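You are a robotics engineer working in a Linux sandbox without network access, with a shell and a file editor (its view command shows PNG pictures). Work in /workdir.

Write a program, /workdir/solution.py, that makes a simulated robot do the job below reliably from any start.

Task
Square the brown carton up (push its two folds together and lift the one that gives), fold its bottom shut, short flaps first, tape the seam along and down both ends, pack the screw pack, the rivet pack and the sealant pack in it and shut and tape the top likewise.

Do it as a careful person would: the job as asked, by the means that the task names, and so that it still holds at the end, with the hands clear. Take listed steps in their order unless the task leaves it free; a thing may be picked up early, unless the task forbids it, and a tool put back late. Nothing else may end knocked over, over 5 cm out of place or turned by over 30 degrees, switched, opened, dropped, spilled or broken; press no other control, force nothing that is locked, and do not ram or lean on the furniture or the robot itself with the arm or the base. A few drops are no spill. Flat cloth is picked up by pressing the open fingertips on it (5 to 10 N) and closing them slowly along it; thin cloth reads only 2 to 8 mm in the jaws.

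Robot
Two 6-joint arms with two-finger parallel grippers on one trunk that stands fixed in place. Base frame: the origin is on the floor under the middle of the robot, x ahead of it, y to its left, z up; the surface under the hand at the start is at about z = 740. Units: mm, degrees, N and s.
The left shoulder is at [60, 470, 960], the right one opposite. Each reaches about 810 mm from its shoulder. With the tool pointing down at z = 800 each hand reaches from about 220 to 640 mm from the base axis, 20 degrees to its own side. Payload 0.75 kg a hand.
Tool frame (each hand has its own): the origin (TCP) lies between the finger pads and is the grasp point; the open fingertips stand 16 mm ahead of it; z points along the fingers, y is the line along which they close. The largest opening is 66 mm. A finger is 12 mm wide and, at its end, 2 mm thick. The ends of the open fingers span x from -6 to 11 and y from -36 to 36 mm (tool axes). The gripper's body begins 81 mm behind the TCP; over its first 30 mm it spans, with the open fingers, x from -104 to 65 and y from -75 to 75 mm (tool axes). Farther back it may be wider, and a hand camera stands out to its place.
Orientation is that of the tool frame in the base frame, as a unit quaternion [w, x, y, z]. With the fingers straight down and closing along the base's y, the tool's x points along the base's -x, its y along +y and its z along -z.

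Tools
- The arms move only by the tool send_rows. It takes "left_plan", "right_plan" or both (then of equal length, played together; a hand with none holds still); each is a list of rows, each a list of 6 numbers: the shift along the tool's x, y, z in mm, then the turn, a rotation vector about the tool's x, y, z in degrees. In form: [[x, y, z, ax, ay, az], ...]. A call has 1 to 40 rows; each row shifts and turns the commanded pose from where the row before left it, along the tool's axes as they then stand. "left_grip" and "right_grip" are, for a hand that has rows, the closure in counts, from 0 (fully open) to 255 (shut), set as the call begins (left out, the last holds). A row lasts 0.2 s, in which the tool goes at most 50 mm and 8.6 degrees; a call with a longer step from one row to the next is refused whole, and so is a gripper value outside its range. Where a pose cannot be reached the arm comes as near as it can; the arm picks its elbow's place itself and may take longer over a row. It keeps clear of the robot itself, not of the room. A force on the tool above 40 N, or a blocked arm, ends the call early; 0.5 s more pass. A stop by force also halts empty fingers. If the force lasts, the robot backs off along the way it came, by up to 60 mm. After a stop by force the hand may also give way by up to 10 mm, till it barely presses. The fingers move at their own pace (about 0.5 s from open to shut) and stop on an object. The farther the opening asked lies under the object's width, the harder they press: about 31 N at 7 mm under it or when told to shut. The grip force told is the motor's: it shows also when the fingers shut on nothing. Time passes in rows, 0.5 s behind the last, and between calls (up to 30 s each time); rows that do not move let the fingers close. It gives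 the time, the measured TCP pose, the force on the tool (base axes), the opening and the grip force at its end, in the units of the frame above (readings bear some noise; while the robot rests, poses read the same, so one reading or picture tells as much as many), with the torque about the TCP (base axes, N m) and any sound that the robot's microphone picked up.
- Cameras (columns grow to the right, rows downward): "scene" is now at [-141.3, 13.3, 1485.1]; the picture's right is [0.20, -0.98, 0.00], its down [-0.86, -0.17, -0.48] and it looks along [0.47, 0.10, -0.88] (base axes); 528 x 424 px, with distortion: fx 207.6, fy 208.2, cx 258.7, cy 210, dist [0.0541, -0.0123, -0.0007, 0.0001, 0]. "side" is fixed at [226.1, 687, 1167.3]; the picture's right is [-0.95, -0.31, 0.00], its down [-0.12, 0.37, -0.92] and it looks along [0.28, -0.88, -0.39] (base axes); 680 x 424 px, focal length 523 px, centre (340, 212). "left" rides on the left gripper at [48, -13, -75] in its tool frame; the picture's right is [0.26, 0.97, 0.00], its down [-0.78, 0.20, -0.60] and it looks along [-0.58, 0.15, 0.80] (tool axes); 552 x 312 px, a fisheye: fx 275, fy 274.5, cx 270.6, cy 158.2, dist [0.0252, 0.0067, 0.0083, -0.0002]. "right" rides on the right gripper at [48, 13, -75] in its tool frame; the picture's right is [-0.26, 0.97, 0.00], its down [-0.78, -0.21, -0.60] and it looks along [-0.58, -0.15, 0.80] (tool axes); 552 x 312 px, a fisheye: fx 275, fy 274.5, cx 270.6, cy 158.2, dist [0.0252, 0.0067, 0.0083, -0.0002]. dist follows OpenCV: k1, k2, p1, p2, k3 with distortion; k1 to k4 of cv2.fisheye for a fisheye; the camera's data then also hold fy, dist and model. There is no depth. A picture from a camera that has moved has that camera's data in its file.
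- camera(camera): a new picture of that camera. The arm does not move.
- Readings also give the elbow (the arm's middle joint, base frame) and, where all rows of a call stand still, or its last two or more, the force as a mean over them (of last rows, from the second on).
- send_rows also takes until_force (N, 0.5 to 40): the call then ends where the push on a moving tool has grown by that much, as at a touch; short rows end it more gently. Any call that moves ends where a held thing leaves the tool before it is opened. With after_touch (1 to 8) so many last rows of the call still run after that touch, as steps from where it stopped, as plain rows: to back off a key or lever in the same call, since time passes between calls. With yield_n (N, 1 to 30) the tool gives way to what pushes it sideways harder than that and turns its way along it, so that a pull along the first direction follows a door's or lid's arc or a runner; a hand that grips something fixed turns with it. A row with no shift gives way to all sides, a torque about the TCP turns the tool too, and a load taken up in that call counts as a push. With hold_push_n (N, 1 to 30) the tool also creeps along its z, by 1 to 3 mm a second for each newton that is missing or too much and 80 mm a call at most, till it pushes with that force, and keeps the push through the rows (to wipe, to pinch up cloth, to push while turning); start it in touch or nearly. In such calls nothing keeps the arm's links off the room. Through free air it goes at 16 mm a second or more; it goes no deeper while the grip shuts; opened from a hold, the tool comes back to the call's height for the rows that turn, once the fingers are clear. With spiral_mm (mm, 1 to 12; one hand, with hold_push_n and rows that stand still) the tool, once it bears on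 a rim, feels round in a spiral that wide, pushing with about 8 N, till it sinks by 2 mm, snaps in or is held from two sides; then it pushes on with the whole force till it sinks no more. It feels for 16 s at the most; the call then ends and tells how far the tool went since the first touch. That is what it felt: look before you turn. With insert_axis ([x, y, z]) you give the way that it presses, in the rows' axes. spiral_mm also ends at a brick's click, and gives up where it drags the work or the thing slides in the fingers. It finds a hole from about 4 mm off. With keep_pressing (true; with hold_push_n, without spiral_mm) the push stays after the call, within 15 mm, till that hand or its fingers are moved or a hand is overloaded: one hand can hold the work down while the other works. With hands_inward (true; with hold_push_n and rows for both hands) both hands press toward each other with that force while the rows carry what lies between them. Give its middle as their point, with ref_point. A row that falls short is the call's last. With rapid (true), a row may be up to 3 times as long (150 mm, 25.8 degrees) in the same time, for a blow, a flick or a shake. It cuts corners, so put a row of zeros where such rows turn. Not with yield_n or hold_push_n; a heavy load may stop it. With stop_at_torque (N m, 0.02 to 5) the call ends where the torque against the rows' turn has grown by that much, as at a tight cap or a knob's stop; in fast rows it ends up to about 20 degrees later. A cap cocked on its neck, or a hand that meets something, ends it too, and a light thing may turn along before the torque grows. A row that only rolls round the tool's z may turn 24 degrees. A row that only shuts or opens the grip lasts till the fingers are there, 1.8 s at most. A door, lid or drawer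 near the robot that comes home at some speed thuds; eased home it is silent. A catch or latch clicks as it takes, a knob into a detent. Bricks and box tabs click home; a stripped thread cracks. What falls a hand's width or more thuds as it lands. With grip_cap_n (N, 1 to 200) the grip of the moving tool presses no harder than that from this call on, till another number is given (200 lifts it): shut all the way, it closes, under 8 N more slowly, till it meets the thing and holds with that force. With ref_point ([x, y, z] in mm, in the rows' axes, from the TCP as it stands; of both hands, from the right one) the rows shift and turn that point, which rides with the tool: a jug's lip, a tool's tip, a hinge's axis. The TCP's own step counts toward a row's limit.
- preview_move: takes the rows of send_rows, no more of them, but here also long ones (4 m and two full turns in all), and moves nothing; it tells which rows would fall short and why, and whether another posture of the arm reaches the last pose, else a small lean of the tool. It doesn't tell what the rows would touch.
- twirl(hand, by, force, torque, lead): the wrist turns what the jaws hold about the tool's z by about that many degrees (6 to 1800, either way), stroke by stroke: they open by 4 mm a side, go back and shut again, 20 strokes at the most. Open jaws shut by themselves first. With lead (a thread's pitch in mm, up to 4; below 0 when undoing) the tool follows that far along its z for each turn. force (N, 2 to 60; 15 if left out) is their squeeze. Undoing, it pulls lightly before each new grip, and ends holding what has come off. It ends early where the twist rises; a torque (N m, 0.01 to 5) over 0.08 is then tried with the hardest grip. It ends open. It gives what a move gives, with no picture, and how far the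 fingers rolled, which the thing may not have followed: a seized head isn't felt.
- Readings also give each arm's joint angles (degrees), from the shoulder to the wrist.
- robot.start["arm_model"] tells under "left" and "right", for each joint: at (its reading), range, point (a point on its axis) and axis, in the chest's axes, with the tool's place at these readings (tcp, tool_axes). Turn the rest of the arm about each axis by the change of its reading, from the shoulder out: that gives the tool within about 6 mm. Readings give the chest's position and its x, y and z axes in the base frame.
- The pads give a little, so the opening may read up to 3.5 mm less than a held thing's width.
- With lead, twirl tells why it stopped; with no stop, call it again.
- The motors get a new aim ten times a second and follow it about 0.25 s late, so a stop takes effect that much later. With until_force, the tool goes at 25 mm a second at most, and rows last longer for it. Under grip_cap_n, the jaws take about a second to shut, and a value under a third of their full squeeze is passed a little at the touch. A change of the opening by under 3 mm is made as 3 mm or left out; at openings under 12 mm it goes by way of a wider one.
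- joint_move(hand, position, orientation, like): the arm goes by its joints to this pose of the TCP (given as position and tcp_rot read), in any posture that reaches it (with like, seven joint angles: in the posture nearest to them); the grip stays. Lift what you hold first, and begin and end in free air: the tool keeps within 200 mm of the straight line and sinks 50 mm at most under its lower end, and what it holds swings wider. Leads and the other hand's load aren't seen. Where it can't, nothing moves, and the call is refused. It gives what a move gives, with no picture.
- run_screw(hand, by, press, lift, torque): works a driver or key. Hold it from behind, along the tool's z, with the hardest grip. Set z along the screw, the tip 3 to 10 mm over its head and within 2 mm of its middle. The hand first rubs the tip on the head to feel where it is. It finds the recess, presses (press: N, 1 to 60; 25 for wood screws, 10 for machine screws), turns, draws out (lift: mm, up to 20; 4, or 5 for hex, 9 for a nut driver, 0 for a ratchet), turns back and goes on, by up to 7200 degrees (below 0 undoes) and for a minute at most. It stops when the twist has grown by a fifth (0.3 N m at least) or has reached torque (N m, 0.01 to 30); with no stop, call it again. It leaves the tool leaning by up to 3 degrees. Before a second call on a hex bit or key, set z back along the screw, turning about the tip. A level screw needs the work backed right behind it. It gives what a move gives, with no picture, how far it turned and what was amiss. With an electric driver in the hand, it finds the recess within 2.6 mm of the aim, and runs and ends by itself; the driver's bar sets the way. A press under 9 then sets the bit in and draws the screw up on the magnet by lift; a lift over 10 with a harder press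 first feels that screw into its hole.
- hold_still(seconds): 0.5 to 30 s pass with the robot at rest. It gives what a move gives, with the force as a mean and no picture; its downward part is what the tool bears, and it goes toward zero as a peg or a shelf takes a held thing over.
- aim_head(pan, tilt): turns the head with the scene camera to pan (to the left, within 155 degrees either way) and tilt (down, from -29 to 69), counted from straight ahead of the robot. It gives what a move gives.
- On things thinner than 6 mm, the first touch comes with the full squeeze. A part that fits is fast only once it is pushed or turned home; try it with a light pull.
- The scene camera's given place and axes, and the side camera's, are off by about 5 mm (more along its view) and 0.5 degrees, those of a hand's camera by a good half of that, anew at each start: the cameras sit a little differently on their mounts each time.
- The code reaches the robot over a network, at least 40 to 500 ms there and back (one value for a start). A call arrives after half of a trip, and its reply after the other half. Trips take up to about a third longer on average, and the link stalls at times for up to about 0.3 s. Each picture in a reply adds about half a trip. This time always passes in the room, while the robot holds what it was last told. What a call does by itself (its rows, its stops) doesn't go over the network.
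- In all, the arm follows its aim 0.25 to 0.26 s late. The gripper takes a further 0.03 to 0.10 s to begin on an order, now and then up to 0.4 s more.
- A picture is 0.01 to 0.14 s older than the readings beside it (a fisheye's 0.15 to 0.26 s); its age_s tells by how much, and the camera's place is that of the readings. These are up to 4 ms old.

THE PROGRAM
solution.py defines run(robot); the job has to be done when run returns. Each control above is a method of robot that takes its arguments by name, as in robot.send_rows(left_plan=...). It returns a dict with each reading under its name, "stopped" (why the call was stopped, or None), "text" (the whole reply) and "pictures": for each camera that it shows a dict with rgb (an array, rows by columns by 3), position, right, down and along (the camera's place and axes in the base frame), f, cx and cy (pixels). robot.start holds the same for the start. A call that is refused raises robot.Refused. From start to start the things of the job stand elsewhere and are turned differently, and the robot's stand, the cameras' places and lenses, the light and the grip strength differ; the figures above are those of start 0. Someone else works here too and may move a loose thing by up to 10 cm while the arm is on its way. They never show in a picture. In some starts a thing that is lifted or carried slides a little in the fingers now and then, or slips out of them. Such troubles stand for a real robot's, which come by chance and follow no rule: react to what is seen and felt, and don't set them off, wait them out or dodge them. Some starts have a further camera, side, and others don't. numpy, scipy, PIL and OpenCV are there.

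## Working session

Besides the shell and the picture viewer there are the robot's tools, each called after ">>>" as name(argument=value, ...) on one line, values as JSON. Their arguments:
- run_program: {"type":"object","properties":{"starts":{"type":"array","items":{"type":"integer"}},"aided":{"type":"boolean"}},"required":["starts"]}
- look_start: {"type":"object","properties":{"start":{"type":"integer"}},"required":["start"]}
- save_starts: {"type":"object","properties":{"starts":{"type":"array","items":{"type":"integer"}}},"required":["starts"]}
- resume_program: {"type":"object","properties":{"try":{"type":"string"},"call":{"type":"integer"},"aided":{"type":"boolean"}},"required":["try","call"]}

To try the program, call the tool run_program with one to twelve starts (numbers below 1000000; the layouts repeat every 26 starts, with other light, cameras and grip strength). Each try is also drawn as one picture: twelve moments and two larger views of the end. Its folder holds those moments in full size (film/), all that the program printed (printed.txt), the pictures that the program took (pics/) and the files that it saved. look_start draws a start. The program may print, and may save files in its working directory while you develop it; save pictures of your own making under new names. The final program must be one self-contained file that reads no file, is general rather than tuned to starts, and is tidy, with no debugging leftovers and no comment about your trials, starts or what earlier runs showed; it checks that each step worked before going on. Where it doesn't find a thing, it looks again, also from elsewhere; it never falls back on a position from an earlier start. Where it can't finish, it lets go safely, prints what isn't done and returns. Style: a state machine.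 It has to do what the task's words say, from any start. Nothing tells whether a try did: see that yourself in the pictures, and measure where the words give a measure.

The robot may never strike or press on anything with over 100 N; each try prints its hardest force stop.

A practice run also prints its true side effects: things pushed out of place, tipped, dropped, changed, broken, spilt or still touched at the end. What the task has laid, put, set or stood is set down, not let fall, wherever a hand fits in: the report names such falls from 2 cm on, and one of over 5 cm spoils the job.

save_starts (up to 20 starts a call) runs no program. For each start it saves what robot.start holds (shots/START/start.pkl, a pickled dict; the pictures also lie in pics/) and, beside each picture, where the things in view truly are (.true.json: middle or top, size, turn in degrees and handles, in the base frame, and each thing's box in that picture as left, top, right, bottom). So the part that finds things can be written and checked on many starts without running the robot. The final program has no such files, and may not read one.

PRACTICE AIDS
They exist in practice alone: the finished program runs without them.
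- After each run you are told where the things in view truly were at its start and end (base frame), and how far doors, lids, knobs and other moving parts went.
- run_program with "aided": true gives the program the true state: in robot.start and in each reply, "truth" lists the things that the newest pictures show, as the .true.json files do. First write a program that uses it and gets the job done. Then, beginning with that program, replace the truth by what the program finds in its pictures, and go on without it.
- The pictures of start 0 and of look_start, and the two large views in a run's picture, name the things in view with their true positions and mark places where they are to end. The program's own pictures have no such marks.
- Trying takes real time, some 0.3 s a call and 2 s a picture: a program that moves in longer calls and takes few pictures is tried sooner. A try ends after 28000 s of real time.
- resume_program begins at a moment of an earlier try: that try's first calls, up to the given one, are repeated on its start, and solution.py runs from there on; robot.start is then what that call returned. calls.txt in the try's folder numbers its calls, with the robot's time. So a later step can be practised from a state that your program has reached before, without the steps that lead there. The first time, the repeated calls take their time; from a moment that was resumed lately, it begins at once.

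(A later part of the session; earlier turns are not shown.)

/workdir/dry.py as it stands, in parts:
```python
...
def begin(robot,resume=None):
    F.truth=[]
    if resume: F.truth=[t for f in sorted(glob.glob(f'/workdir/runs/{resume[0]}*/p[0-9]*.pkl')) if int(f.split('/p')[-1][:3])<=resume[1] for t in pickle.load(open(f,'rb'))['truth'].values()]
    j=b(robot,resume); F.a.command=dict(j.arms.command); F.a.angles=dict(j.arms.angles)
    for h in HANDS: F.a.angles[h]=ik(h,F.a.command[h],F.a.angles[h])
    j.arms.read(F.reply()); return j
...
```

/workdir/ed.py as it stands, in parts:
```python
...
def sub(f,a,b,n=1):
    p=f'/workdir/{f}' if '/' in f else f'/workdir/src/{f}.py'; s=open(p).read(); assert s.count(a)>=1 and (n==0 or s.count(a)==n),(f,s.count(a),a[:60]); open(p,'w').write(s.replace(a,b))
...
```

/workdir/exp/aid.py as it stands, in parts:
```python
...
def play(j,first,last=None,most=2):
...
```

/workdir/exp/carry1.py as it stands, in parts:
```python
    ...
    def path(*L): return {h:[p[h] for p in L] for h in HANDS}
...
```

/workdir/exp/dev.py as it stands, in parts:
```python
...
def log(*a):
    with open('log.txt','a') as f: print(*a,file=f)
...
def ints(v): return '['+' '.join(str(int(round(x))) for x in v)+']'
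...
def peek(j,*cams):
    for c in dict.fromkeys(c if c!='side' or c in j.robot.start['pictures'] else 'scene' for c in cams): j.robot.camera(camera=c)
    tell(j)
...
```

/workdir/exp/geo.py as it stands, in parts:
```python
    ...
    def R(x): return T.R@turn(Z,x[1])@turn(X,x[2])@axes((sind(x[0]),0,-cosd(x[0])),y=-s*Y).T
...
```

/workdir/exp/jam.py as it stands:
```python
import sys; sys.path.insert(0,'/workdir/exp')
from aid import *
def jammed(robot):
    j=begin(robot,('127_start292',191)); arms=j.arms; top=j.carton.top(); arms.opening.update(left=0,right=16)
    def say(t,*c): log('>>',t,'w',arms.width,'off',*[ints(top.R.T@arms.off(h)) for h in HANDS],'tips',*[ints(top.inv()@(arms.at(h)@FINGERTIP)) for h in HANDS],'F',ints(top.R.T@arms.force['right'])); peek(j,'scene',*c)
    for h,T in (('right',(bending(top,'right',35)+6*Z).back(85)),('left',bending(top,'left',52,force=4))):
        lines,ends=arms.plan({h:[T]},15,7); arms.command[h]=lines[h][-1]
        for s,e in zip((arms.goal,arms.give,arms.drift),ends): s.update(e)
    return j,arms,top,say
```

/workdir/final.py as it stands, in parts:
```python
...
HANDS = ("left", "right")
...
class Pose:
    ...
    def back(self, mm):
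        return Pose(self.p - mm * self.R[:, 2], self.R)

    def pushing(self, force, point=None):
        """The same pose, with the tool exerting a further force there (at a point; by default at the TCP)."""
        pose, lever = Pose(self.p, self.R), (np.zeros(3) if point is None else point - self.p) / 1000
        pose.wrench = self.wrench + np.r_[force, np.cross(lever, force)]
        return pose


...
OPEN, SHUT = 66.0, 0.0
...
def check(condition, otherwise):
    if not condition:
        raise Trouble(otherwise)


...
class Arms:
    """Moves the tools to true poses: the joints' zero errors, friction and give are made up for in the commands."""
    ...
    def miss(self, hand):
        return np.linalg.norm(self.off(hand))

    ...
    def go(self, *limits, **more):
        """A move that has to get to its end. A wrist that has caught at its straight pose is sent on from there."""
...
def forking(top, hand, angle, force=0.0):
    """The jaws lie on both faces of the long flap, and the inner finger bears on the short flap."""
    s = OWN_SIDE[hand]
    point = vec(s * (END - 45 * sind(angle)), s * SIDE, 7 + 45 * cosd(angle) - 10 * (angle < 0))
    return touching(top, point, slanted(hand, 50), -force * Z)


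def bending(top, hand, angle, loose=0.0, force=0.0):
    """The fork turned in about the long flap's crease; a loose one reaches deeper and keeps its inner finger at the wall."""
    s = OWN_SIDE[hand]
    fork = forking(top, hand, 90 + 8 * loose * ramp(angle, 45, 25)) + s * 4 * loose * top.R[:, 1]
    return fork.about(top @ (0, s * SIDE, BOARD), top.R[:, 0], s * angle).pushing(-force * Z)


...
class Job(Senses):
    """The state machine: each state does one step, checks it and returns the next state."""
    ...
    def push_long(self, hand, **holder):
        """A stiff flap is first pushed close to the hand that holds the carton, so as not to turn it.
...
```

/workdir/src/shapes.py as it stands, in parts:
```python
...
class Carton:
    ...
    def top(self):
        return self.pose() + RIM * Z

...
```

```bash
cd /workdir && cat src/arms.py && grep -n "def forking" -A32 src/flaps.py && cat exp/aid.py && cat ed.py res.sh
```

```text
# ---------------------------------------------------------------- moving the arms

OPEN, SHUT = 66.0, 0.0
GENTLY, HARDEST = 18, 200                           # caps on the grip's force
PARK = vec(0, -15, 85, 0, 95, 0)
FINGERTIP = vec(3, 0, 16)
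STIFFNESS = vec(1.4, 4.2, 3.5, 1.15, 2.6, 0.5)      # N m for each degree that a joint gives way
FRICTION = vec(0.25, 0.7, 0.55, 0.25, 0.3, 0.4)     # degrees by which a joint trails its command
MOST_TRIM = vec(4, 2, 2, 3, 2, 3)


class Trouble(Exception):
    """A step cannot be done as planned."""


def check(condition, otherwise):
    if not condition:
        raise Trouble(otherwise)


def tip_at(point, R):
    """Tool pose that puts the middle between the fingertips at a point."""
    return Pose(np.asarray(point, float) - R @ FINGERTIP, R)


def sag(hand, q):
    """Degrees by which the joints give way under the part of the arm's weight that the motors do not make up for."""
    elbow, wrist, tool = arm_points(hand, q)
    return (joint_torques(hand, q, tool.pushing(3 * Z).pushing(4 * Z, wrist).wrench)
            + joint_torques(hand, q, tool.pushing(5 * Z, elbow).wrench) * (0, 1, 0, 0, 0, 0)) / STIFFNESS


def in_rows(aims, longest):
    """The aims, each a pose for every hand, with more put between those that are too far apart for one row."""
    rows = aims[:1]
    for a, b in zip(aims, aims[1:]):
        steps = [a[h].inv() @ b[h] for h in a]
        count = 1 + int(max(max(np.linalg.norm(s.p) / longest, np.linalg.norm(rotvec(s.R)) / 8.5) for s in steps))
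        rows += [{h: a[h].toward(b[h], k / count) for h in a} for k in range(1, count)] + [b]
    return rows


class Arms:
    """Moves the tools to true poses: the joints' zero errors, friction and give are made up for in the commands."""

    def __init__(self, robot):
        self.robot = robot
        self.zero, self.give, self.drift = ({h: np.zeros(6) for h in HANDS} for _ in range(3))
        self.friction, self.opening, self.trim = {h: FRICTION for h in HANDS}, {h: OPEN for h in HANDS}, {}
        self.read(robot.start)
        self.command, self.goal, self.unsettled = {}, {}, set()
        self.resume(*HANDS)

    def read(self, reply):
        self.angles = {h: np.delete(np.array(reply[h + "_joint angles"], float), 2) for h in HANDS}
        self.force = {h: np.array(reply[h + "_contact_force"], float) for h in HANDS}
        self.width = {h: reply[h + "_gripper_width"] for h in HANDS}
        self.stopped = reply.get("stopped")
        self.heard = " ".join(line for line in reply.get("text", "").splitlines() if "heard" in line)

    def joints(self, hand):
        """The true joint angles."""
        return self.angles[hand] + self.zero[hand]

    def at(self, hand):
        return arm_points(hand, self.joints(hand))[2]

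    def aim(self, hand):
        return arm_points(hand, self.goal[hand])[2]

    def off(self, hand):
        return self.at(hand).p - self.aim(hand).p

    def miss(self, hand):
        return np.linalg.norm(self.off(hand))

    def parked(self, hand):
        return np.abs(self.goal[hand] - PARK).max() < 5

    def solve(self, hand, pose, near, margin=2.0):
        """The joint angles within their ranges that reach a pose and are nearest to `near`; None if there are none."""
        options = [wrap(q - self.zero[hand]) for q in postures(hand, pose)]
        for q in options:
            roll = near[5] + wrap(q[5] - near[5])
            q[5] = np.clip(roll, -172.5, 172.5) if abs(roll) < 190 else q[5]    # the last joint may stop a little short
        options = [q + self.zero[hand] for q in options if (q > JOINT_LOW + margin).all() and (q < JOINT_HIGH - margin).all()]
        return min(options, key=lambda q: np.abs(q - near).sum(), default=None)

    def posture(self, hand, pose, near=PARK):
        q = self.solve(hand, pose, near)
        if q is None:
            raise Trouble(f"the {hand} hand cannot get to {pose.p.round()}")
        return q

    def leg(self, now, goals, step, swing):
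        """Joint angles, row by row, that take the hands to their next waypoints together.

        A pose is approached along a straight line, a set of joint angles by turning the joints evenly."""
        count = 1
        while True:
            rows, worst = {}, 0.0
            for h, goal in goals.items():
                rows[h], q = [], now[h]
                begin = before = arm_points(h, q)[2]
                for share in np.arange(1, count + 1) / count:
                    if isinstance(goal, Pose):
                        pose = begin.toward(goal, share)
                        after = self.solve(h, pose, q)
                        if after is None or count > 60 and np.abs(after - q).max() > 60:
                            raise Trouble(f"the {h} hand cannot get to {goal.p.round()}")
                    else:
                        after = now[h] + share * (goal - now[h])
                        pose = arm_points(h, after)[2]
                    worst = max(worst, np.linalg.norm(pose.p - before.p) / step, np.abs(after - q).max() / 15,
                                np.linalg.norm(rotvec(before.R.T @ pose.R)) / swing)
                    rows[h].append(after)
                    q, before = after, pose
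            if worst <= 1.02:
                return rows
            count = int(np.ceil(count * worst))

    def plan(self, paths, step, swing):
        """The poses to command, row by row, for the hands' waypoints; and the goal, give and drift at their end."""
        now, give, drift = ({h: state[h] for h in paths} for state in (self.goal, self.give, self.drift))
        lines = {h: [] for h in paths}
        for k in range(max(map(len, paths.values()), default=0)):
            goals = {h: path[min(k, len(path) - 1)] for h, path in paths.items()}
            for h, rows in self.leg(now, goals, step, swing).items():
                wanted = joint_torques(h, rows[-1], getattr(goals[h], "wrench", Pose.wrench)) / STIFFNESS + self.trim.get(h, 0)
                for share, q in zip(np.arange(1, len(rows) + 1) / len(rows), rows):
                    now[h], drift[h] = q, np.clip(drift[h] + (q - now[h]), -1, 1)
                    q = q + give[h] + share * (wanted - give[h]) + drift[h] * self.friction[h] + sag(h, q) - self.zero[h]
                    q[2] = max(q[2], UPPER_BEND + 6)
                    lines[h].append(arm_points(h, np.clip(q, JOINT_LOW + 0.5, JOINT_HIGH - 0.5))[2])
                give[h] = wanted
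        return lines, (now, give, drift)

    def move(self, step=35.0, swing=7.0, grip=None, squeeze=HARDEST, wait=0, trim=None, **paths):
        """Sends the hands along their waypoints; `grip` gives openings in mm. False if the move was cut short."""
        self.trim = trim or {}
        lines, ends = self.plan({h: p if isinstance(p, list) else [p] for h, p in paths.items()}, step, swing)
        grips = {h + "_grip": int(round(255 * (1 - opening / OPEN))) for h, opening in (grip or {}).items()}
        grips.update(dict(grip_cap_n=squeeze) if grip else {})
        self.opening.update(grip or {})
        still = {h: self.command[h] for h in grip or {}}
        queue = [{**still, **dict(zip(lines, poses))} for poses in zip(*lines.values())]
        queue += (queue[-1:] or [still]) * max(wait, not queue)
        heard = ""
        for _ in range(20):
            queue = in_rows([{h: self.command[h] for h in queue[0]}, *queue], min(2 * step + 5, 49))
            steps = {h: [a[h].inv() @ b[h] for a, b in zip(queue, queue[1:41])] for h in queue[0]}
            reply = self.robot.send_rows(**grips, **{h + "_plan": [[*s.p.tolist(), *rotvec(s.R).tolist()] for s in steps[h]] for h in steps})
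            self.read(reply)
            self.heard = heard = heard + self.heard
            if self.stopped or "out of reach" in reply["text"]:
                self.resume(*[h for h in HANDS if h in steps or h in str(self.stopped)])
                brushed = re.search(r"row (\d+) \((left|right) hand\): the held thing left", reply["text"])
                if not brushed or self.opening[brushed[2]] == SHUT:
                    return False
                queue = queue[min(int(brushed[1]), len(queue) - 1):]
                continue
            self.command.update(queue[:41][-1])
            queue = queue[41:]
            if not queue:
                for state, end in zip((self.goal, self.give, self.drift), ends):
                    state.update(end)
                return True
        return False

    def go(self, *limits, **more):
        """A move that has to get to its end. A wrist that has caught at its straight pose is sent on from there."""
        done = self.move(*limits, **more)
        ends = {h: more[h][-1] if isinstance(more[h], list) else more[h] for h in HANDS if h in more}
        free = {h: q for h, q in ends.items() if not isinstance(q, Pose)}
        for again in range(5):
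            if done and all(np.abs(self.joints(h) - q).max() < 25 for h, q in free.items()):
                return self.settle(*free) if again else None
            check(not self.stopped and len(free) == len(ends), "an arm was stopped on its way")
            self.resume(*free)
            done = self.move(*limits, **free)
        raise Trouble("a wrist does not come round")

    def resume(self, *hands):
        """Takes up from where the hands have been left, which is somewhat below their commands."""
        for hand in hands:
            q = self.goal[hand] = self.joints(hand)
            self.command[hand], self.give[hand] = arm_points(hand, q + 0.6 * sag(hand, q) - self.zero[hand])[2], np.zeros(6)
            self.unsettled.add(hand)

    def withdraw(self, hand, back, height):
        """Eases a hand off what it touches, back along its fingers and then up to a height, as far as it can get."""
        pose, way = self.aim(hand).back(back), [self.goal[hand]]
        rise = max(height - pose.p[2], 0)
        for goal in (pose.back(-back / 2), *[pose + up * Z for up in np.linspace(0, rise, 2 + int(rise / 38))]):
            q = self.solve(hand, goal, way[-1])
            if q is not None and np.abs(q - way[-1]).max() < 70:
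                way.append(q)
        self.move(20, **{hand: way})

    def steer(self, hand, pose, times=1):
        """Takes a hand to a pose close by; by what it has fallen short so far is added to the command."""
        for _ in range(times):
            trim = np.clip(self.trim.get(hand, 0) + self.goal[hand] - self.joints(hand), -MOST_TRIM, MOST_TRIM)
            self.go(12, 5, trim={hand: trim}, **{hand: pose})
            if self.miss(hand) < 3:
                break

    def settle(self, *hands):
        """In free air: comes up to the present aim from both sides, to learn the friction and what a stop has left in the command."""
        aims, errors = {h: self.goal[h] for h in hands if h in self.unsettled}, []
        for side in (1, -1) if aims else ():
            self.move(step=20, swing=4, **{h: [q + side * vec(2, -3, 3, 3, 3, 3), q] for h, q in aims.items()})
            errors.append({h: self.joints(h) - q for h, q in aims.items()})
        for h, q in aims.items():
            commanded = q + self.drift[h] * self.friction[h] + sag(h, q) - self.zero[h]
            self.command[h] = arm_points(h, commanded + (errors[0][h] + errors[1][h]) / 2)[2]
            self.friction[h] = np.clip(self.friction[h] + 0.35 * self.drift[h] * (errors[0][h] - errors[1][h]), 0, 2 * FRICTION)
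            self.unsettled.discard(h)
77:def forking(top, hand, angle, force=0.0):
78-    """The jaws lie on both faces of the long flap, and the inner finger bears on the short flap."""
79-    s = OWN_SIDE[hand]
80-    point = vec(s * (END - 45 * sind(angle)), s * SIDE, 7 + 45 * cosd(angle) - 10 * (angle < 0))
81-    return touching(top, point, slanted(hand, 50), -force * Z)
82-
83-
84-def bending(top, hand, angle, loose=0.0, force=0.0):
85-    """The fork turned in about the long flap's crease; a loose one reaches deeper and keeps its inner finger at the wall."""
86-    s = OWN_SIDE[hand]
87-    fork = forking(top, hand, 90 + 8 * loose * ramp(angle, 45, 25)) + s * 4 * loose * top.R[:, 1]
88-    return fork.about(top @ (0, s * SIDE, BOARD), top.R[:, 0], s * angle).pushing(-force * Z)
89-
90-
91-def on_near_flap(top):
92-    return touching(top, vec(-93, -SIDE, 42), slanted("left", 50))
93-
94-
95-def on_far_corner(top, height=0.0, force=0.0):
96-    """The left hand lies low behind the seam and holds the shut carton down."""
97-    return touching(top, vec(-95, 58, 12.4 + height), turn(Z, -34) @ slanted("left", 70), -force * Z)
98-
99-
100-def on_end_wall(place, hand, y, z, roll, gap=0.0, force=0.0):
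101-    s = OWN_SIDE[hand]
102-    R = turn(Z, -max(s, 0) * (2 + gap / 4)) @ turn(Y, -5 * s) @ turn(X, roll) @ axes(-s * X, x=-Z)
103-    return touching(place, vec(s * (END + 3 + gap), y, z), R, -s * force * X)
104-
105-
106-def by_end_wall(top, hand, gap, height, force=0.0):
107-    s = OWN_SIDE[hand]
108-    return touching(top, vec(s * (END + 5 + gap), 0, height - 30), slanted(hand, 42 + 12 * s), -s * force * X)
109-
# truth-backed seeing and a runner with checkpoints
from geo import *
import dev, traceback
def fake(j): return j.robot.r.__class__.__name__=='Fake'
def truth_carton(S,old=None,off=-3*X):
    t=S['brown carton']; f=vec(*t['centre'])+off
    th=next((S[k]['now'] for k in('left wall','right wall') if k in S),180-S['back wall']['now'] if 'back wall' in S else 90)
    ang=lambda names:[S[n+' flap']['now'] if n+' flap' in S else (old.upper[k] if old else 0) for k,n in enumerate(names)]
    if t['tilt']<20: return Carton(on_bench(*f[:2],t['yaw'])@Pose((85*cosd(th),0,0)),1,th,old.upper if old else [0]*4)
    yaw=wrap(t['yaw']+80,180)-80; P=on_bench(*f[:2],yaw); half=vec(85*cosd(th),85*sind(th)+1.8,0)
    if abs(wrap(t['yaw']-yaw))<90 and f[2]>830: return Carton(P@Pose(half),0,th,ang(['left bottom','right bottom','front bottom','back bottom']),0)
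    return Carton(P@Pose(half*(1,-1,1)),0,180-th,ang(['left top','right top','back top','front top']),90)
def offset(j): return getattr(j,'off',-3*X)
_fc=dev.find_carton; _ft=dev.find_thing; SHARES=[]
def _w(f):
    def g(*a,**k): r=f(*a,**k); SHARES.append(round(r[1],2)); return r
    return g
dev.find_carton=_w(_fc); dev.find_thing=_w(_ft)
def shares(): o=' '.join(map(str,SHARES)); SHARES.clear(); return o
_see_carton=Job.see_carton
def see_carton(j,*a,**k):
    c=j.carton.but(**k)
    if fake(j): j.carton=c; return c
    try: n=_see_carton(j,*a,**k)
    finally: tell(j)
    d=c.place.inv()@n.place; o=f'      carton {ints(n.place.p[:2])} y{yaw_of(n.place):.0f} c{n.corner:.0f} moved {ints([*d.p[:2],yaw_of(d)])} fit {shares()}'
    if 'brown carton' in j.robot.seen:
        T=truth_carton(j.robot.seen,c,offset(j)); e=T.place.inv()@n.place; o+=f' err {ints([*e.p[:2],yaw_of(e),n.corner-T.corner])}'
    log(o); return n
Job.see_carton=see_carton
def report(j,n):
    t=j.robot.seen.get(n if n!=GUN else 'red tape gun'); P=j.things[n]
    return f' {n[:3]} {ints([*P.p,yaw_of(P)])}'+(f' err {ints([*(P.p-t["centre"]-offset(j))[:2],wrap(yaw_of(P)-t["yaw"]-90*(n!=GUN),180)])}' if t else '')
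_see=Job.see_packs
def see(j,names):
    if fake(j):
        for n in names: j.things.setdefault(n,Pose(RESTS[list(PACKS).index(n)]))
        return
    try: _see(j,names)
    finally: log('     ',*[report(j,n) for n in names if n in j.things],'fit',shares())
Job.see_packs=see
_see_gun=Job.see_gun
def see_gun(j):
    if fake(j): return j.things.setdefault(GUN,on_bench(443,-568,16)+29*Z)
    try: return _see_gun(j)
    finally: shares(); tell(j)
Job.see_gun=see_gun
_closely=Job.see_closely
def see_closely(j,n,h):
    if fake(j): return j.things[n]
    P=j.things[n]
    try: r=j.things[n]=_closely(j,n,h)
    finally: log('      close',report(j,n),'moved',ints((j.things[n].p-P.p)[:2]),'fit',shares()); j.things[n]=P
    return r
Job.see_closely=see_closely
_see_flat=Job.see_flat
def see_flat(j):
    if fake(j): j.flat=FLAT_PLACE if hasattr(j,'_f') else j.flat; j._f=1; return j.flat
    r=_see_flat(j); tell(j); return r
Job.see_flat=see_flat
def resettle(j): j.arms.unsettled=set(HANDS); j.arms.friction={h:FRICTION for h in HANDS}; j.park(*HANDS)
def play(j,first,last=None,most=2):
    s=getattr(j,first); N=[]
    while s:
        n=s.__name__; N.append(n)
        if N.count(n)>(most if n in('recover','shut_again') else 9): log('!! gave up'); j.give_up(); break
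        log('--',n)
        try: s=s()
        except Exception as e:
            log('  ',*[l.strip().split('line ')[-1] for l in traceback.format_exc().split('\n') if 'src/' in l][:4]); log('!!',traceback.format_exc().split('\n')[-2]); fake(j) and print('!! FAILED',traceback.format_exc()[-300:]); peek(j,'scene','side')
            if fake(j) or not isinstance(e,(Trouble,j.robot.Refused)): break
            s=j.recover
        mark(j,'after '+n)
        if n==last: break
    if not s: log('!! DONE')
PANEL=[s+p for s in 'LRNF' for p in ('wall','up','low')]
def near(hand,T,w,carton,lim=8,skip=()):
    o=[]; B=carton.panels()
    for n,c in hand_parts(hand,w).items():
        p=T@cloud(c,9)
        o+=[f'{n}/{k}:{d:.0f}' for k,b in zip(PANEL,B) if (d:=b.distance(p))<lim and f'{n[:3]}/{k}' not in skip]
    return ' '.join(o)
_take=Job.take
def take(j,*a,**k):
    if fake(j): j.robot.r.least=20
    r=_take(j,*a,**k)
    if fake(j): j.robot.r.least=3
    return r
Job.take=take
def inspect(j):
    "close pictures of both end walls"
    T=j.carton.pose()
    for h in HANDS:
        s=OWN_SIDE[h]
        j.arms.go(42,grip={h:OPEN},**{h:aim_cam(j,h,T@(s*260,0,110),T@(s*110,0,20),nod=10)}); j.robot.camera(camera=h)
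        j.arms.go(42,**{h:PARK})

_seat=Job.see_seat
def see_seat(j):
    if fake(j): j.seat=np.zeros(3); return j.seat
    r=_seat(j); t=j.robot.seen.get('red tape gun')
    if t: ax=j.arms.at('right').R.T@(vec(*t['centre'])-t['handles'][0]); log(f"      true droop {np.degrees(np.arctan2(ax[2],ax[0])):.0f}")
    return r
Job.see_seat=see_seat

dev.inspect=inspect
_rec=Job.recognise
def recognise(j,shapes,*a):
    if fake(j): return shapes[0][1]
    try: return _rec(j,shapes,*a)
    finally: shares(); tell(j)
Job.recognise=recognise
def among(robot,*cases):
    "resumes the case (run, call, first[, last]) whose time fits"
    def clock(c): return next(float(l.split()[1]) for l in open(glob.glob(f'/workdir/runs/{c[0]}*/calls.txt')[0]) if l.split()[0]==str(c[1]))
    c=cases[0] if robot.__class__.__name__=='Fake' else min(cases,key=lambda c:abs(clock(c)-robot.start['clock']))
    log('case',c); j=begin(robot,c[:2]); play(j,*c[2:]); return j
_tape=Job.see_tape
Job.see_tape=lambda j,h: _tape(j,h) or fake(j)
_contents=Job.see_contents
def see_contents(j):
    r=_contents(j); return [n for n in PACKS if n not in j.unpacked[1:]] if fake(j) else r
Job.see_contents=see_contents
# small helpers for editing the sources
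import re
def sub(f,a,b,n=1):
    p=f'/workdir/{f}' if '/' in f else f'/workdir/src/{f}.py'; s=open(p).read(); assert s.count(a)>=1 and (n==0 or s.count(a)==n),(f,s.count(a),a[:60]); open(p,'w').write(s.replace(a,b))
def put(f,name,text):
    "replaces a function or method (with what follows it up to the next def on its level) by text"
    p=f'/workdir/src/{f}.py'; s=open(p).read(); m=re.search(rf'^( *)def {name}\(',s,re.M); ind=len(m.group(1))
    e=re.compile(rf'\n+(?= {{0,{ind}}}\S)|\n*\Z').search(s,m.end())
    open(p,'w').write(s[:m.start()]+text.strip('\n')+s[e.start():] if text.strip() else s[:m.start()].rstrip('\n')+s[e.start():])
#!/bin/bash
# res.sh RUN:CALL:first[:last] ...
python3 - "$@" <<'X'
import sys
C=[tuple(int(x) if k==1 else x for k,x in enumerate(a.split(':'))) for a in sys.argv[1:]]
open('/workdir/solution.py','w').write(f"import sys; sys.path.insert(0,'/workdir/exp')\nfrom aid import *\ndef run(robot):\n    among(robot,*{C})\n")
X
```

```bash
cd /workdir && ls runs | tail -8; ls runs/127_start292* ; sed -n 186,196p runs/127_start292*/calls.txt | cut -c1-260; cat exp/restate.py | head -60; grep -n "def begin" -A25 dev.py exp/geo.py 2>/dev/null | head -60
```

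```text
127_start293
127_start294
127_start295
128_start292
129_start292
130_start292
131_start292
132_start292
cal.pkl
calls.txt
ck_183.pkl
ck_186.pkl
ck_190.pkl
ck_191.pkl
film
film.png
pics
printed.txt
solution.py
186 398.7 s send_rows
187 399.5 s send_rows
188 401.3 s send_rows
189 403.0 s send_rows
190 404.2 s send_rows
191 406.0 s send_rows
192 409.3 s send_rows
193 416.9 s send_rows
194 425.6 s send_rows
195 426.8 s send_rows
196 428.3 s send_rows
# rebuilds the job's state from a clean run's pictures: restate.py RUN_startN
import sys; sys.path.insert(0,'/workdir/exp')
from dev import *
def pictures(run):
    D=f'/workdir/runs/{run}/'; calls=[int(l.split()[0]) for l in open(D+'calls.txt') if l.split()[-1]=='camera']
    F=[f for f in sorted(glob.glob(D+'pics/*.png')) if '/000_' not in f]; assert len(F)==len(calls),(len(F),len(calls))
    return [(c,f.split('_')[-1][:-4],f) for c,f in zip(calls,F)]
def raw(f): return View(dict(json.load(open(f[:-3]+'json')),rgb=cv2.imread(f)[:,:,::-1]))
def read_joints(h,v): return min(postures(h,v.pose@MOUNT[h].inv()),key=lambda q:np.abs(q-PARK).sum())
def scene(f,err=np.zeros(6),hands=HANDS):
    v=raw(f); v.pose=nudge(v.pose,err); v.hide(b for h in hands for b in arm_balls(h,PARK,66)); return v
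def handview(f,h,S):
    v=raw(f); v.pose=arm_points(h,read_joints(h,v)+S['zero'][h])[2]@S['mount'][h]; v.hidden[:]=~in_clear_view(np.dstack(np.indices(v.hidden.shape)[::-1])); return v
def calibration(run):
    name=f'/workdir/runs/{run}/cal.pkl'
    if not os.path.exists(name):
        P=pictures(run); flat=search_flat(scene(P[0][2])); fit=Calibration(scene(P[1][2]),flat)
        for c,h,f in P[2:]:
            if h=='scene': break
            v=raw(f); q=read_joints(h,v); v.hidden[:]=~in_clear_view(np.dstack(np.indices(v.hidden.shape)[::-1])); fit.add(h,q,v)
        print('errors',np.round(fit.solve(),2))
        pickle.dump(dict(zero=fit.zero,mount=fit.mount,scene_error=fit.scene_error,flat=flat),open(name,'wb'))
    return pickle.load(open(name,'rb'))
def save(run,call,**more):
    S=calibration(run); zero=S.pop('zero')
    pickle.dump((call,({**S,'calibrated':True,**more},dict(zero=zero))),open(f'/workdir/runs/{run}/ck_{call}.pkl','wb'))
```

```bash
cd /workdir && for r in 128 129 132; do echo "== $r"; cat runs/${r}_start292/solution.py | cut -c1-240; grep -a ">>" runs/${r}_start292/printed.txt | cut -c1-220; done; grep -n "def begin" -A22 exp/*.py | head -40
```

```text
== 128
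import sys; sys.path.insert(0,'/workdir/exp')
from aid import *
def run(robot):
    j=begin(robot,('127_start292',186)); log(robot.start['text'][:900]); arms=j.arms; top=j.carton.top(); arms.opening.update(left=16,right=16)
    def say(t): log('>>',t,'w',arms.width,'off',*[ints(top.R.T@arms.off(h)) for h in HANDS],'tips',*[ints(top.inv()@(arms.at(h)@FINGERTIP)) for h in HANDS]); peek(j,'scene','right')
    say('start')
    arms.go(swing=3, **{h: bending(top, h, 45, 1, 5) for h in HANDS}); say('45')
    arms.go(swing=3, grip={h: SHUT for h in HANDS}, wait=2, **{h: [bending(top, h, a, force=4) for a in (45, 52)] for h in HANDS}); say('shut')
    hand='right'; loose = bending(top, hand, 35) + 6 * Z
    arms.go(swing=4, **{hand: loose}); say('loose')
    arms.go(grip={hand: 16}, wait=1); say('open')
    arms.go(15, **{hand: [loose.back(45), loose.back(85)]}); say('back')
    arms.go(20, grip={hand: SHUT}, **{hand: [on_long_flap(top, hand, 0, 0, out=140), on_long_flap(top, hand, 0, 0,0,15)]}); say('approach')
== 129
import sys; sys.path.insert(0,'/workdir/exp')
from aid import *
def run(robot):
    j=begin(robot,('127_start292',186)); log(robot.start['text'][:900]); arms=j.arms; top=j.carton.top(); arms.opening.update(left=16,right=16)
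    def say(t): log('>>',t,'w',arms.width,'off',*[ints(top.R.T@arms.off(h)) for h in HANDS],'tips',*[ints(top.inv()@(arms.at(h)@FINGERTIP)) for h in HANDS]); peek(j,'scene','right')
    say('start')
    arms.go(swing=3, **{h: bending(top, h, 45, 1, 5) for h in HANDS}); say('45')
    arms.go(swing=3, grip={h: SHUT for h in HANDS}, wait=2, **{h: [bending(top, h, a, force=4) for a in (45, 52)] for h in HANDS}); say('shut')
    hand='right'; loose = bending(top, hand, 35) + 6 * Z
    arms.go(swing=4, **{hand: loose}); say('loose')
    arms.go(grip={hand: 16}, wait=1); say('open')
    arms.go(15, **{hand: [loose.back(45), loose.back(85)]}); say('back')
    arms.go(20, grip={hand: SHUT}, **{hand: [on_long_flap(top, hand, 0, 0, out=140), on_long_flap(top, hand, 0, 0,0,15)]}); say('approach')
== 132
import sys; sys.path.insert(0,'/workdir/exp')
from jam import *
def run(robot):
    j,arms,top,say=jammed(robot); loose=bending(top,'right',35)+6*Z
    arms.go(grip=dict(right=44),wait=3); say('wide','right')
    arms.go(10,grip=dict(right=20),right=loose); say('in again','right')
    arms.go(8,4,grip=dict(right=40),right=forking(top,'right',90)); say('upright','right')
    arms.go(8,4,right=forking(top,'right',60)); say('60','right')
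    arms.go(12,right=forking(top,'right',60).back(85)); say('out','right')
exp/dev.py:37:def begin(robot,resume=None):
exp/dev.py-38-    P=Proxy(robot); j=Job(P); P.job=j
exp/dev.py-39-    if resume:
exp/dev.py-40-        P.n,(a,b)=pickle.load(open(glob.glob(f'/workdir/runs/{resume[0]}*/ck_{resume[1]}.pkl')[0],'rb')); j.__dict__.update(a); j.arms.__dict__.update(b)
exp/dev.py-41-        if 'command' not in b: j.arms.resume(*HANDS)
exp/dev.py-42-        elif 'goal' not in b:
exp/dev.py-43-            for h in HANDS: j.arms.goal[h]=min(postures(h,b['command'][h]),key=lambda q:np.abs(q-b.get('angles',j.arms.angles)[h]).sum())+b['zero'][h]
exp/dev.py-44-    return j
exp/dev.py-45-def mark(j,name=''):
exp/dev.py-46-    j.arms.read(j.robot.hold_still(seconds=0.5)); pickle.dump((j.robot.n,state(j)),open(f'ck_{j.robot.n}.pkl','wb')); log('== checkpoint',j.robot.n,name)
exp/dev.py-47-def peek(j,*cams):
exp/dev.py-48-    for c in dict.fromkeys(c if c!='side' or c in j.robot.start['pictures'] else 'scene' for c in cams): j.robot.camera(camera=c)
exp/dev.py-49-    tell(j)
exp/dev.py-50-def tell(j):
exp/dev.py-51-    o=f'   truth@{j.robot.n}:'
exp/dev.py-52-    for n,t in sorted(j.robot.seen.items()):
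exp/dev.py-53-        if 'now' in t and (abs(t['now'])>2.5 and short(n)!='Kw'): o+=f" {short(n)}={t['now']:.0f}"
exp/dev.py-54-        elif n in('brown carton','red tape gun'): o+=f" [{n.split()[-1]} {' '.join(str(int(x)) for x in t['centre'])} y{t['yaw']:.0f} t{t['tilt']:.0f}]"
exp/dev.py-55-    log(o)
exp/dev.py-56-def load(f):
exp/dev.py-57-    d=pickle.load(open(f,'rb')); v=View(d['pic']); c=d['cam']; s=d['state']
exp/dev.py-58-    if c=='scene': v.pose=nudge(v.pose,s['scene_error'])
exp/dev.py-59-    elif c!='side': v.pose=d['at'][c]@s['mount'][c]
```

```bash
cd /workdir && python3 - <<'X'
from ed import *
sub('job','''            loose = bending(top, hand, 35) + 6 * Z
            arms.go(swing=4, **{hand: loose})
            arms.go(grip={hand: 16}, wait=1)
            arms.go(15, **{hand: [loose.back(45), loose.back(85)]})
            self.push_long(hand, **other_hand)
        return self.keep_shut
''','''            self.leave_flap(top, hand)
            self.push_long(hand, **other_hand)
        return self.keep_shut

    def leave_flap(self, top, hand):
        """Draws the fork off its long flap. If a finger catches, the fork goes back in and comes off with the flap upright."""
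        arms, loose = self.arms, bending(top, hand, 35) + 6 * Z
        arms.go(swing=4, **{hand: loose})
        arms.go(grip={hand: 16}, wait=1)
        arms.go(15, **{hand: [loose.back(45), loose.back(85)]}); log("      leaving", hand, ints([arms.miss(hand)]))
        if arms.miss(hand) > 15:
            arms.go(grip={hand: 44}, wait=3)
            arms.go(10, grip={hand: 20}, **{hand: loose})
            arms.go(8, 4, grip={hand: 40}, **{hand: [forking(top, hand, 90), forking(top, hand, 60)]})
            arms.go(12, **{hand: forking(top, hand, 60).back(85)}); log("      left again", hand, ints([arms.miss(hand)])); peek(self, 'scene')
            check(arms.miss(hand) < 15, f"the {hand} hand has caught on its flap")
''')
X
cat > solution.py <<'X'
import sys; sys.path.insert(0,'/workdir/exp')
from aid import *
def run(robot):
    j=begin(robot,('127_start292',186)); arms=j.arms; top=j.carton.top(); arms.opening.update(left=16,right=16)
    def rest():
        arms.go(swing=3, **{h: bending(top, h, 45, 1, 5) for h in HANDS})
        arms.go(swing=3, grip={h: SHUT for h in HANDS}, wait=2, **{h: [bending(top, h, a, force=4) for a in (45, 52)] for h in HANDS})
        make_way = [bending(top, "left", a, force=11).pushing(f * top.R[:, 1]) for a, f in ((48, 1), (40, 3), (25, 3), (20, 1), (20, 0))]
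        for hand, other_hand in (("right", dict(left=make_way)), ("left", {})):
            j.leave_flap(top, hand)
            j.push_long(hand, **other_hand); peek(j,'scene')
        return j.keep_shut
    j.rest=rest
    play(j,'rest','keep_shut')
X
cat dry.py | head -30
```

```text
#!/usr/bin/env python3
# kinematic dry run of solution.py: prints the joint angles after each move with -v
import sys,os,runpy; sys.path.insert(0,'/workdir/exp'); os.makedirs('/tmp/dry',exist_ok=True); os.chdir('/tmp/dry'); open('log.txt','w')
import dev; from dev import *
ROBOT_TABLE = Block(Pose((-300, 0, TABLE - 100)), (500, 900, 100))
def ik(h,T,q): return min((q+wrap(o-q) for o in postures(h,T) or [q]),key=lambda o:np.abs(o-q).sum())
class Fake:
    Refused=KeyError; least=3
    def __init__(s):
        s.start=pickle.load(open('/workdir/shots/75/start.pkl' if os.path.exists('/workdir/shots/75') else '/workdir/shots/23/start.pkl','rb')); s.a=Arms(s); s.t=0
    def reply(s,**k):
        r=dict(s.start,text='heard rip',stopped=None,clock=s.t)
        for h in HANDS:
            c=s.a.command[h]; q=s.a.angles[h]
            r.update({h+'_position':c.p,h+'_tcp_rot':np.roll(Rotation.from_matrix(c.R).as_quat(),1),h+'_joint angles':np.insert(q-sag(h,q),2,0),h+'_gripper_width':s.a.width[h]})
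        return r
    def send_rows(s,**k):
        o=''; QQ={}
        for h in HANDS:
            if h+'_grip' in k: s.a.width[h]=max(s.least,66*(1-k[h+'_grip']/255))
            Q=[]
            for row in k.get(h+'_plan',[]):
                s.a.command[h]=nudge(s.a.command[h],row); s.a.angles[h]=ik(h,s.a.command[h],s.a.angles[h]); Q.append(s.a.angles[h])
            if Q: QQ[h]=Q=np.array(Q); n=len(Q); o+=f' {h[0]} {s.a.command[h].p.round()} {Q[-1].round()} |J5|>{np.abs(Q[:,4]).min():.0f}'
        s.t+=n*.2+.7; assert s.t<1500
        import geo
        best=min(geo.apart(*[geo.body(h,QQ[h][i] if h in QQ else s.a.angles[h],s.a.width[h]) for h in HANDS]) for i in range(n))
        if best[0]<25: print(f't{s.t:.0f} !! arms gap',*best)
        for h in QQ:
            P=np.concatenate([arm_points(h,q)[2]@hand_points(round(s.a.width[h])) for q in QQ[h]]); d=ROBOT_TABLE.distance(P)
```

>>> resume_program(try="127_start292", call=186, aided=true)

```text
start 292: the program crashed; ended at 417 s after 9 calls; force stops 0; side effects: parcel back bottom is still touched; parcel front bottom is still touched; parcel screws is still touched; parcel rivets is still touched; parcel sealant is still touched; picture: runs/133_start292/film.png
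truly, at the start (base frame, mm): screw pack middle [325.0, -59.0, 760.0], turned -176.0 degrees; brown carton inside top [520.0, -322.0, 829.0], turned -89.0 degrees; rivet pack middle [403.0, 58.0, 758.0], turned -75.0 degrees; sealant pack middle [571.0, -24.0, 757.0], turned 172.0 degrees; brown carton front bottom flap middle [471.0, -323.0, 742.0], turned to 0.1 degrees (shut 90.0, open 0.0); brown carton left bottom flap middle [474.0, -288.0, 749.0], turned to 0.0 degrees (shut 90.0, open 0.0); brown carton back bottom flap middle [474.0, -493.0, 752.0], turned to 0.0 degrees (shut 90.0, open 0.0); brown carton right bottom flap middle [479.0, -528.0, 745.0], turned to -0.0 degrees (shut 90.0, open 0.0); brown carton left wall middle [564.0, -286.0, 749.0], turned to 2.0 degrees (shut 90.0, open 0.0); brown carton back wall middle [568.0, -491.0, 752.0], turned to 178.0 degrees (shut 90.0, open 0.0); red tape gun middle [470.0, -688.0, 769.0], turned -5.0 degrees; brown carton left top flap middle [654.0, -284.0, 749.0], turned to 0.0 degrees (shut 90.0, open 0.0); brown carton front top flap middle [659.0, -319.0, 742.0], turned to 0.0 degrees (shut 90.0, open 0.0); brown carton back top flap middle [662.0, -489.0, 752.0], turned to -0.0 degrees (shut 90.0, open 0.0); brown carton right top flap middle [659.0, -524.0, 745.0], turned to 0.0 degrees (shut 90.0, open 0.0)
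truly, at the end (base frame, mm): brown carton middle [312.0, -199.0, 876.0], turned -74.0 degrees; screw pack middle [75.0, -89.0, 853.0], turned -91.0 degrees; brown carton inside top [395.0, -175.0, 921.0], turned -74.0 degrees; rivet pack middle [76.0, 0.0, 851.0], turned -91.0 degrees; sealant pack middle [66.0, 92.0, 850.0], turned 88.0 degrees; brown carton right bottom flap middle [419.0, -252.0, 923.0], turned to 89.9 degrees (shut 90.0, open 0.0); brown carton left bottom flap middle [373.0, -102.0, 923.0], turned to 89.9 degrees (shut 90.0, open 0.0); brown carton right wall middle [430.0, -294.0, 876.0], turned to 88.4 degrees (shut 90.0, open 0.0); brown carton front bottom flap middle [327.0, -195.0, 967.0], turned to 20.8 degrees (shut 90.0, open 0.0); brown carton back bottom flap middle [439.0, -167.0, 927.0], turned to 90.2 degrees (shut 90.0, open 0.0); brown carton left wall middle [363.0, -60.0, 876.0], turned to 88.4 degrees (shut 90.0, open 0.0); brown carton back wall middle [480.0, -155.0, 876.0], turned to 91.6 degrees (shut 90.0, open 0.0); brown carton right top flap middle [430.0, -294.0, 786.0], turned to 0.4 degrees (shut 90.0, open 0.0); brown carton left top flap middle [363.0, -60.0, 786.0], turned to -0.2 degrees (shut 90.0, open 0.0); brown carton front top flap middle [316.0, -198.0, 783.0], turned to 5.8 degrees (shut 90.0, open 0.0); carton leaflet middle [816.0, -190.0, 873.0], turned -85.0 degrees
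truly, parts that move: brown carton front bottom flap turns from 90 (shut) to 0 (open) degrees: 0.1 at the start, 0.1 to 44.9 on the way, 20.8 at the end; brown carton left bottom flap turns from 90 (shut) to 0 (open) degrees: 0 at the start, 0 to 96.4 on the way, 89.9 at the end; brown carton back bottom flap turns from 90 (shut) to 0 (open) degrees: 0 at the start, 0 to 90.2 on the way, 90.2 at the end; brown carton right bottom flap turns from 90 (shut) to 0 (open) degrees: -0 at the start, -0 to 109.2 on the way, 89.9 at the end; brown carton left wall turns from 90 (shut) to 0 (open) degrees: 2 at the start, 2 to 90.7 on the way, 88.4 at the end; brown carton back wall turns from 90 (shut) to 0 (open) degrees: 178 at the start, 89.3 to 178 on the way, 91.6 at the end; brown carton left top flap turns from 90 (shut) to 0 (open) degrees: 0 at the start, -0.2 to 0 on the way, -0.2 at the end; brown carton front top flap turns from 90 (shut) to 0 (open) degrees: 0 at the start, -0.7 to 5.8 on the way, 5.8 at the end
dir/exp/dev.py", line 48, in peek
    for c in dict.fromkeys(c if c!='side' or c in j.robot.start['pictures'] else 'scene' for c in cams): j.robot.camera(camera=c)
                                                                                                         ~~~~~~~~~~~~~~^^^^^^^^^^
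  File "/workdir/exp/dev.py", line 19, in call
    pickle.dump(dict(pic=p,truth=T,cam=c,at={h:j.arms.at(h) for h in HANDS},q={h:j.arms.joints(h) for h in HANDS},w=j.arms.width,state=state(j)[0]),open(f'p{s.n:03d}_{c}.pkl','wb'))
    ~~~~~~~~~~~^^^^^^^^^^^^^^^^^^^^^^^^^^^^^^^^^^^^^^^^^^^^^^^^^^^^^^^^^^^^^^^^^^^^^^^^^^^^^^^^^^^^^^^^^^^^^^^^^^^^^^^^^^^^^^^^^^^^^^^^^^^^^^^^^^^^^^^^^^^^^^^^^^^^^^^^^^^^^^^^^^^^^^
AttributeError: Can't get local object 'run.<locals>.rest'

During handling of the above exception, another exception occurred:

Traceback (most recent call last):
  File "solution.py", line 14, in run
    play(j,'rest','keep_shut')
    ~~~~^^^^^^^^^^^^^^^^^^^^^^
  File "/workdir/exp/aid.py", line 70, in play
    log('  ',*[l.strip().split('line ')[-1] for l in traceback.format_exc().split('\n') if 'src/' in l][:4]); log('!!',traceback.format_exc().split('\n')[-2]); fake(j) and print('!! FAILED',traceback.format_exc()[-300:]); peek(j,'scene','side')
                                                                                                                                                                                                                              ~~~~^^^^^^^^^^^^^^^^^^
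  File "/workdir/exp/dev.py", line 48, in peek
    for c in dict.fromkeys(c if c!='side' or c in j.robot.start['pictures'] else 'scene' for c in cams): j.robot.camera(camera=c)
                                                                                                         ~~~~~~~~~~~~~~^^^^^^^^^^
  File "/workdir/exp/dev.py", line 19, in call
    pickle.dump(dict(pic=p,truth=T,cam=c,at={h:j.arms.at(h) for h in HANDS},q={h:j.arms.joints(h) for h in HANDS},w=j.arms.width,state=state(j)[0]),open(f'p{s.n:03d}_{c}.pkl','wb'))
    ~~~~~~~~~~~^^^^^^^^^^^^^^^^^^^^^^^^^^^^^^^^^^^^^^^^^^^^^^^^^^^^^^^^^^^^^^^^^^^^^^^^^^^^^^^^^^^^^^^^^^^^^^^^^^^^^^^^^^^^^^^^^^^^^^^^^^^^^^^^^^^^^^^^^^^^^^^^^^^^^^^^^^^^^^^^^^^^^^
AttributeError: Can't get local object 'run.<locals>.rest'
```

```bash
cd /workdir && grep -a "leaving\|left again" runs/133_start292/printed.txt; cat > solution.py <<'X'
import sys; sys.path.insert(0,'/workdir/exp')
from jam import *
def rest(j):
    arms,top=j.arms,j.carton.top()
    make_way = [bending(top, "left", a, force=11).pushing(f * top.R[:, 1]) for a, f in ((48, 1), (40, 3), (25, 3), (20, 1), (20, 0))]
    for hand, other_hand in (("right", dict(left=make_way)), ("left", {})):
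        j.leave_flap(top, hand)
        j.push_long(hand, **other_hand); peek(j,'scene')
    return j.keep_shut
Job.rest=rest
_go=Arms.go; SKIP=[3]
def go(a,*l,**k):
    if SKIP[0]: SKIP[0]-=1; return
    return _go(a,*l,**k)
Arms.go=go
def run(robot):
    j,arms,top,say=jammed(robot)
    play(j,'rest','keep_shut')
X
```

```text
(no output)
```

>>> resume_program(try="127_start292", call=191, aided=true)

```text
start 292: the program ran to its end; ended at 445 s after 19 calls; force stops 0; side effects: parcel back bottom is still touched; parcel front bottom is still touched; parcel screws is still touched; parcel rivets is still touched; parcel sealant is still touched; picture: runs/134_start292/film.png
truly, at the start (base frame, mm): screw pack middle [325.0, -59.0, 760.0], turned -176.0 degrees; brown carton inside top [520.0, -322.0, 829.0], turned -89.0 degrees; rivet pack middle [403.0, 58.0, 758.0], turned -75.0 degrees; sealant pack middle [571.0, -24.0, 757.0], turned 172.0 degrees; brown carton front bottom flap middle [471.0, -323.0, 742.0], turned to 0.1 degrees (shut 90.0, open 0.0); brown carton left bottom flap middle [474.0, -288.0, 749.0], turned to 0.0 degrees (shut 90.0, open 0.0); brown carton back bottom flap middle [474.0, -493.0, 752.0], turned to 0.0 degrees (shut 90.0, open 0.0); brown carton right bottom flap middle [479.0, -528.0, 745.0], turned to -0.0 degrees (shut 90.0, open 0.0); brown carton left wall middle [564.0, -286.0, 749.0], turned to 2.0 degrees (shut 90.0, open 0.0); brown carton back wall middle [568.0, -491.0, 752.0], turned to 178.0 degrees (shut 90.0, open 0.0); red tape gun middle [470.0, -688.0, 769.0], turned -5.0 degrees; brown carton left top flap middle [654.0, -284.0, 749.0], turned to 0.0 degrees (shut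 90.0, open 0.0); brown carton front top flap middle [659.0, -319.0, 742.0], turned to 0.0 degrees (shut 90.0, open 0.0); brown carton back top flap middle [662.0, -489.0, 752.0], turned to -0.0 degrees (shut 90.0, open 0.0); brown carton right top flap middle [659.0, -524.0, 745.0], turned to 0.0 degrees (shut 90.0, open 0.0)
truly, at the end (base frame, mm): brown carton middle [304.0, -197.0, 876.0], turned -77.0 degrees; screw pack middle [75.0, -89.0, 853.0], turned -91.0 degrees; brown carton inside top [388.0, -177.0, 921.0], turned -77.0 degrees; rivet pack middle [76.0, 0.0, 851.0], turned -91.0 degrees; sealant pack middle [66.0, 93.0, 850.0], turned 88.0 degrees; brown carton left bottom flap middle [369.0, -104.0, 923.0], turned to 90.0 degrees (shut 90.0, open 0.0); brown carton left wall middle [361.0, -61.0, 876.0], turned to 87.7 degrees (shut 90.0, open 0.0); brown carton back bottom flap middle [432.0, -173.0, 927.0], turned to 90.3 degrees (shut 90.0, open 0.0); brown carton front bottom flap middle [346.0, -187.0, 927.0], turned to 90.0 degrees (shut 90.0, open 0.0); brown carton back wall middle [474.0, -163.0, 876.0], turned to 92.3 degrees (shut 90.0, open 0.0); brown carton left top flap middle [361.0, -61.0, 787.0], turned to -0.2 degrees (shut 90.0, open 0.0); brown carton right bottom flap middle [408.0, -256.0, 923.0], turned to 90.0 degrees (shut 90.0, open 0.0); brown carton front top flap middle [304.0, -197.0, 783.0], turned to 0.4 degrees (shut 90.0, open 0.0); brown carton right wall middle [417.0, -299.0, 876.0], turned to 87.7 degrees (shut 90.0, open 0.0); brown carton right top flap middle [416.0, -298.0, 787.0], turned to 0.4 degrees (shut 90.0, open 0.0)
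truly, parts that move: brown carton front bottom flap turns from 90 (shut) to 0 (open) degrees: 0.1 at the start, 0.1 to 90 on the way, 90 at the end; brown carton left bottom flap turns from 90 (shut) to 0 (open) degrees: 0 at the start, 0 to 90 on the way, 90 at the end; brown carton back bottom flap turns from 90 (shut) to 0 (open) degrees: 0 at the start, 0 to 90.3 on the way, 90.3 at the end; brown carton right bottom flap turns from 90 (shut) to 0 (open) degrees: -0 at the start, -0 to 90 on the way, 90 at the end; brown carton left wall turns from 90 (shut) to 0 (open) degrees: 2 at the start, 2 to 89.8 on the way, 87.7 at the end; brown carton back wall turns from 90 (shut) to 0 (open) degrees: 178 at the start, 90.2 to 178 on the way, 92.3 at the end; brown carton left top flap turns from 90 (shut) to 0 (open) degrees: 0 at the start, -0.2 to 0 on the way, -0.2 at the end; brown carton front top flap turns from 90 (shut) to 0 (open) degrees: 0 at the start, -1 to 9.6 on the way, 0.4 at the end
```

```bash
cd /workdir && grep -av "^ *$" runs/134_start292/printed.txt | cut -c1-220 | head -30; echo; cat runs/127_start284/printed.txt | cut -c1-200; cat runs/127_start285/printed.txt | cut -c1-200; grep -n "def see_closely" -A32 src/senses.py
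```

```text
pack: the sealant pack is no longer where it was
pack: the sealant pack is no longer where it was
pack: the sealant pack is no longer where it was
pack: the sealant pack is no longer where it was
fetch_gun: the tape gun has not come along
shut_again: an arm was stopped on its way
108:    def see_closely(self, name, hand):
109-        """The pose of a thing that has to lie still under the hand that is about to take it."""
110-        view, last = self.look(hand), self.things[name]
111-        pose, share = max((find_thing(view, name, last, reach, range(-12, 13, 6)) for reach in (0, 40)), key=lambda found: found[1])
112-        check(share > 0.38 and np.linalg.norm(pose.p - last.p) < 25, f"the {name} is no longer where it was")
113-        return pose
114-
115-    def see_seat(self):
116-        """How the gun sits in the right hand: its droop, and how far it has slid along and across its handle."""
117-        view, tool = self.look("right"), self.arms.at("right")
118-        red = ramp(view.red - view.yellow, 0.08, 0.25) * ramp(view.light, 0.15, 0.25)
119-
120-        def covered(seat):
121-            gun = tool @ Pose(seat[3] * Y, turn(Z, seat[4])) @ holding_gun(Pose(), *seat[:3]).inv()
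122-            return red[silhouette(view, coloured_parts(GUN, gun)) > 0]
123-
124-        def misfit(seat):
125-            return (0.45 - covered(seat)).sum() + 60 * np.minimum((seat[1:] / (8, 5, 3, 3)) ** 2, (9, 99, 99, 99)).sum()
126-
127-        seat = min((vec(droop, along, 0, 0, 0) for droop in range(-40, 66, 4) for along in range(0, 105, 8)), key=misfit)
128-        seat = minimize(misfit, seat, method="Nelder-Mead", options=dict(initial_simplex=seat + 4 * np.eye(6, 5), xatol=0.1, fatol=3)).x
129-        log("      seat", seat, covered(seat).mean())
130-        if covered(seat).mean() < 0.6:
131-            raise Trouble("the tape gun is not in the hand")
132-        self.seat = seat[:3]
133-        return self.seat
134-
135-    def see_carton(self, corners=(0,), **expected):
136-        """Finds the carton, which has to have the shape that is expected of it."""
137-        guess = self.carton.but(**expected)
138-        for view in self.views(guess.place):
139-            for reach, yaws in ((40, (-4, 0, 4)), (130, range(-24, 25, 6))):
140-                carton, share = find_carton(view, guess, reach, yaws, corners)
```

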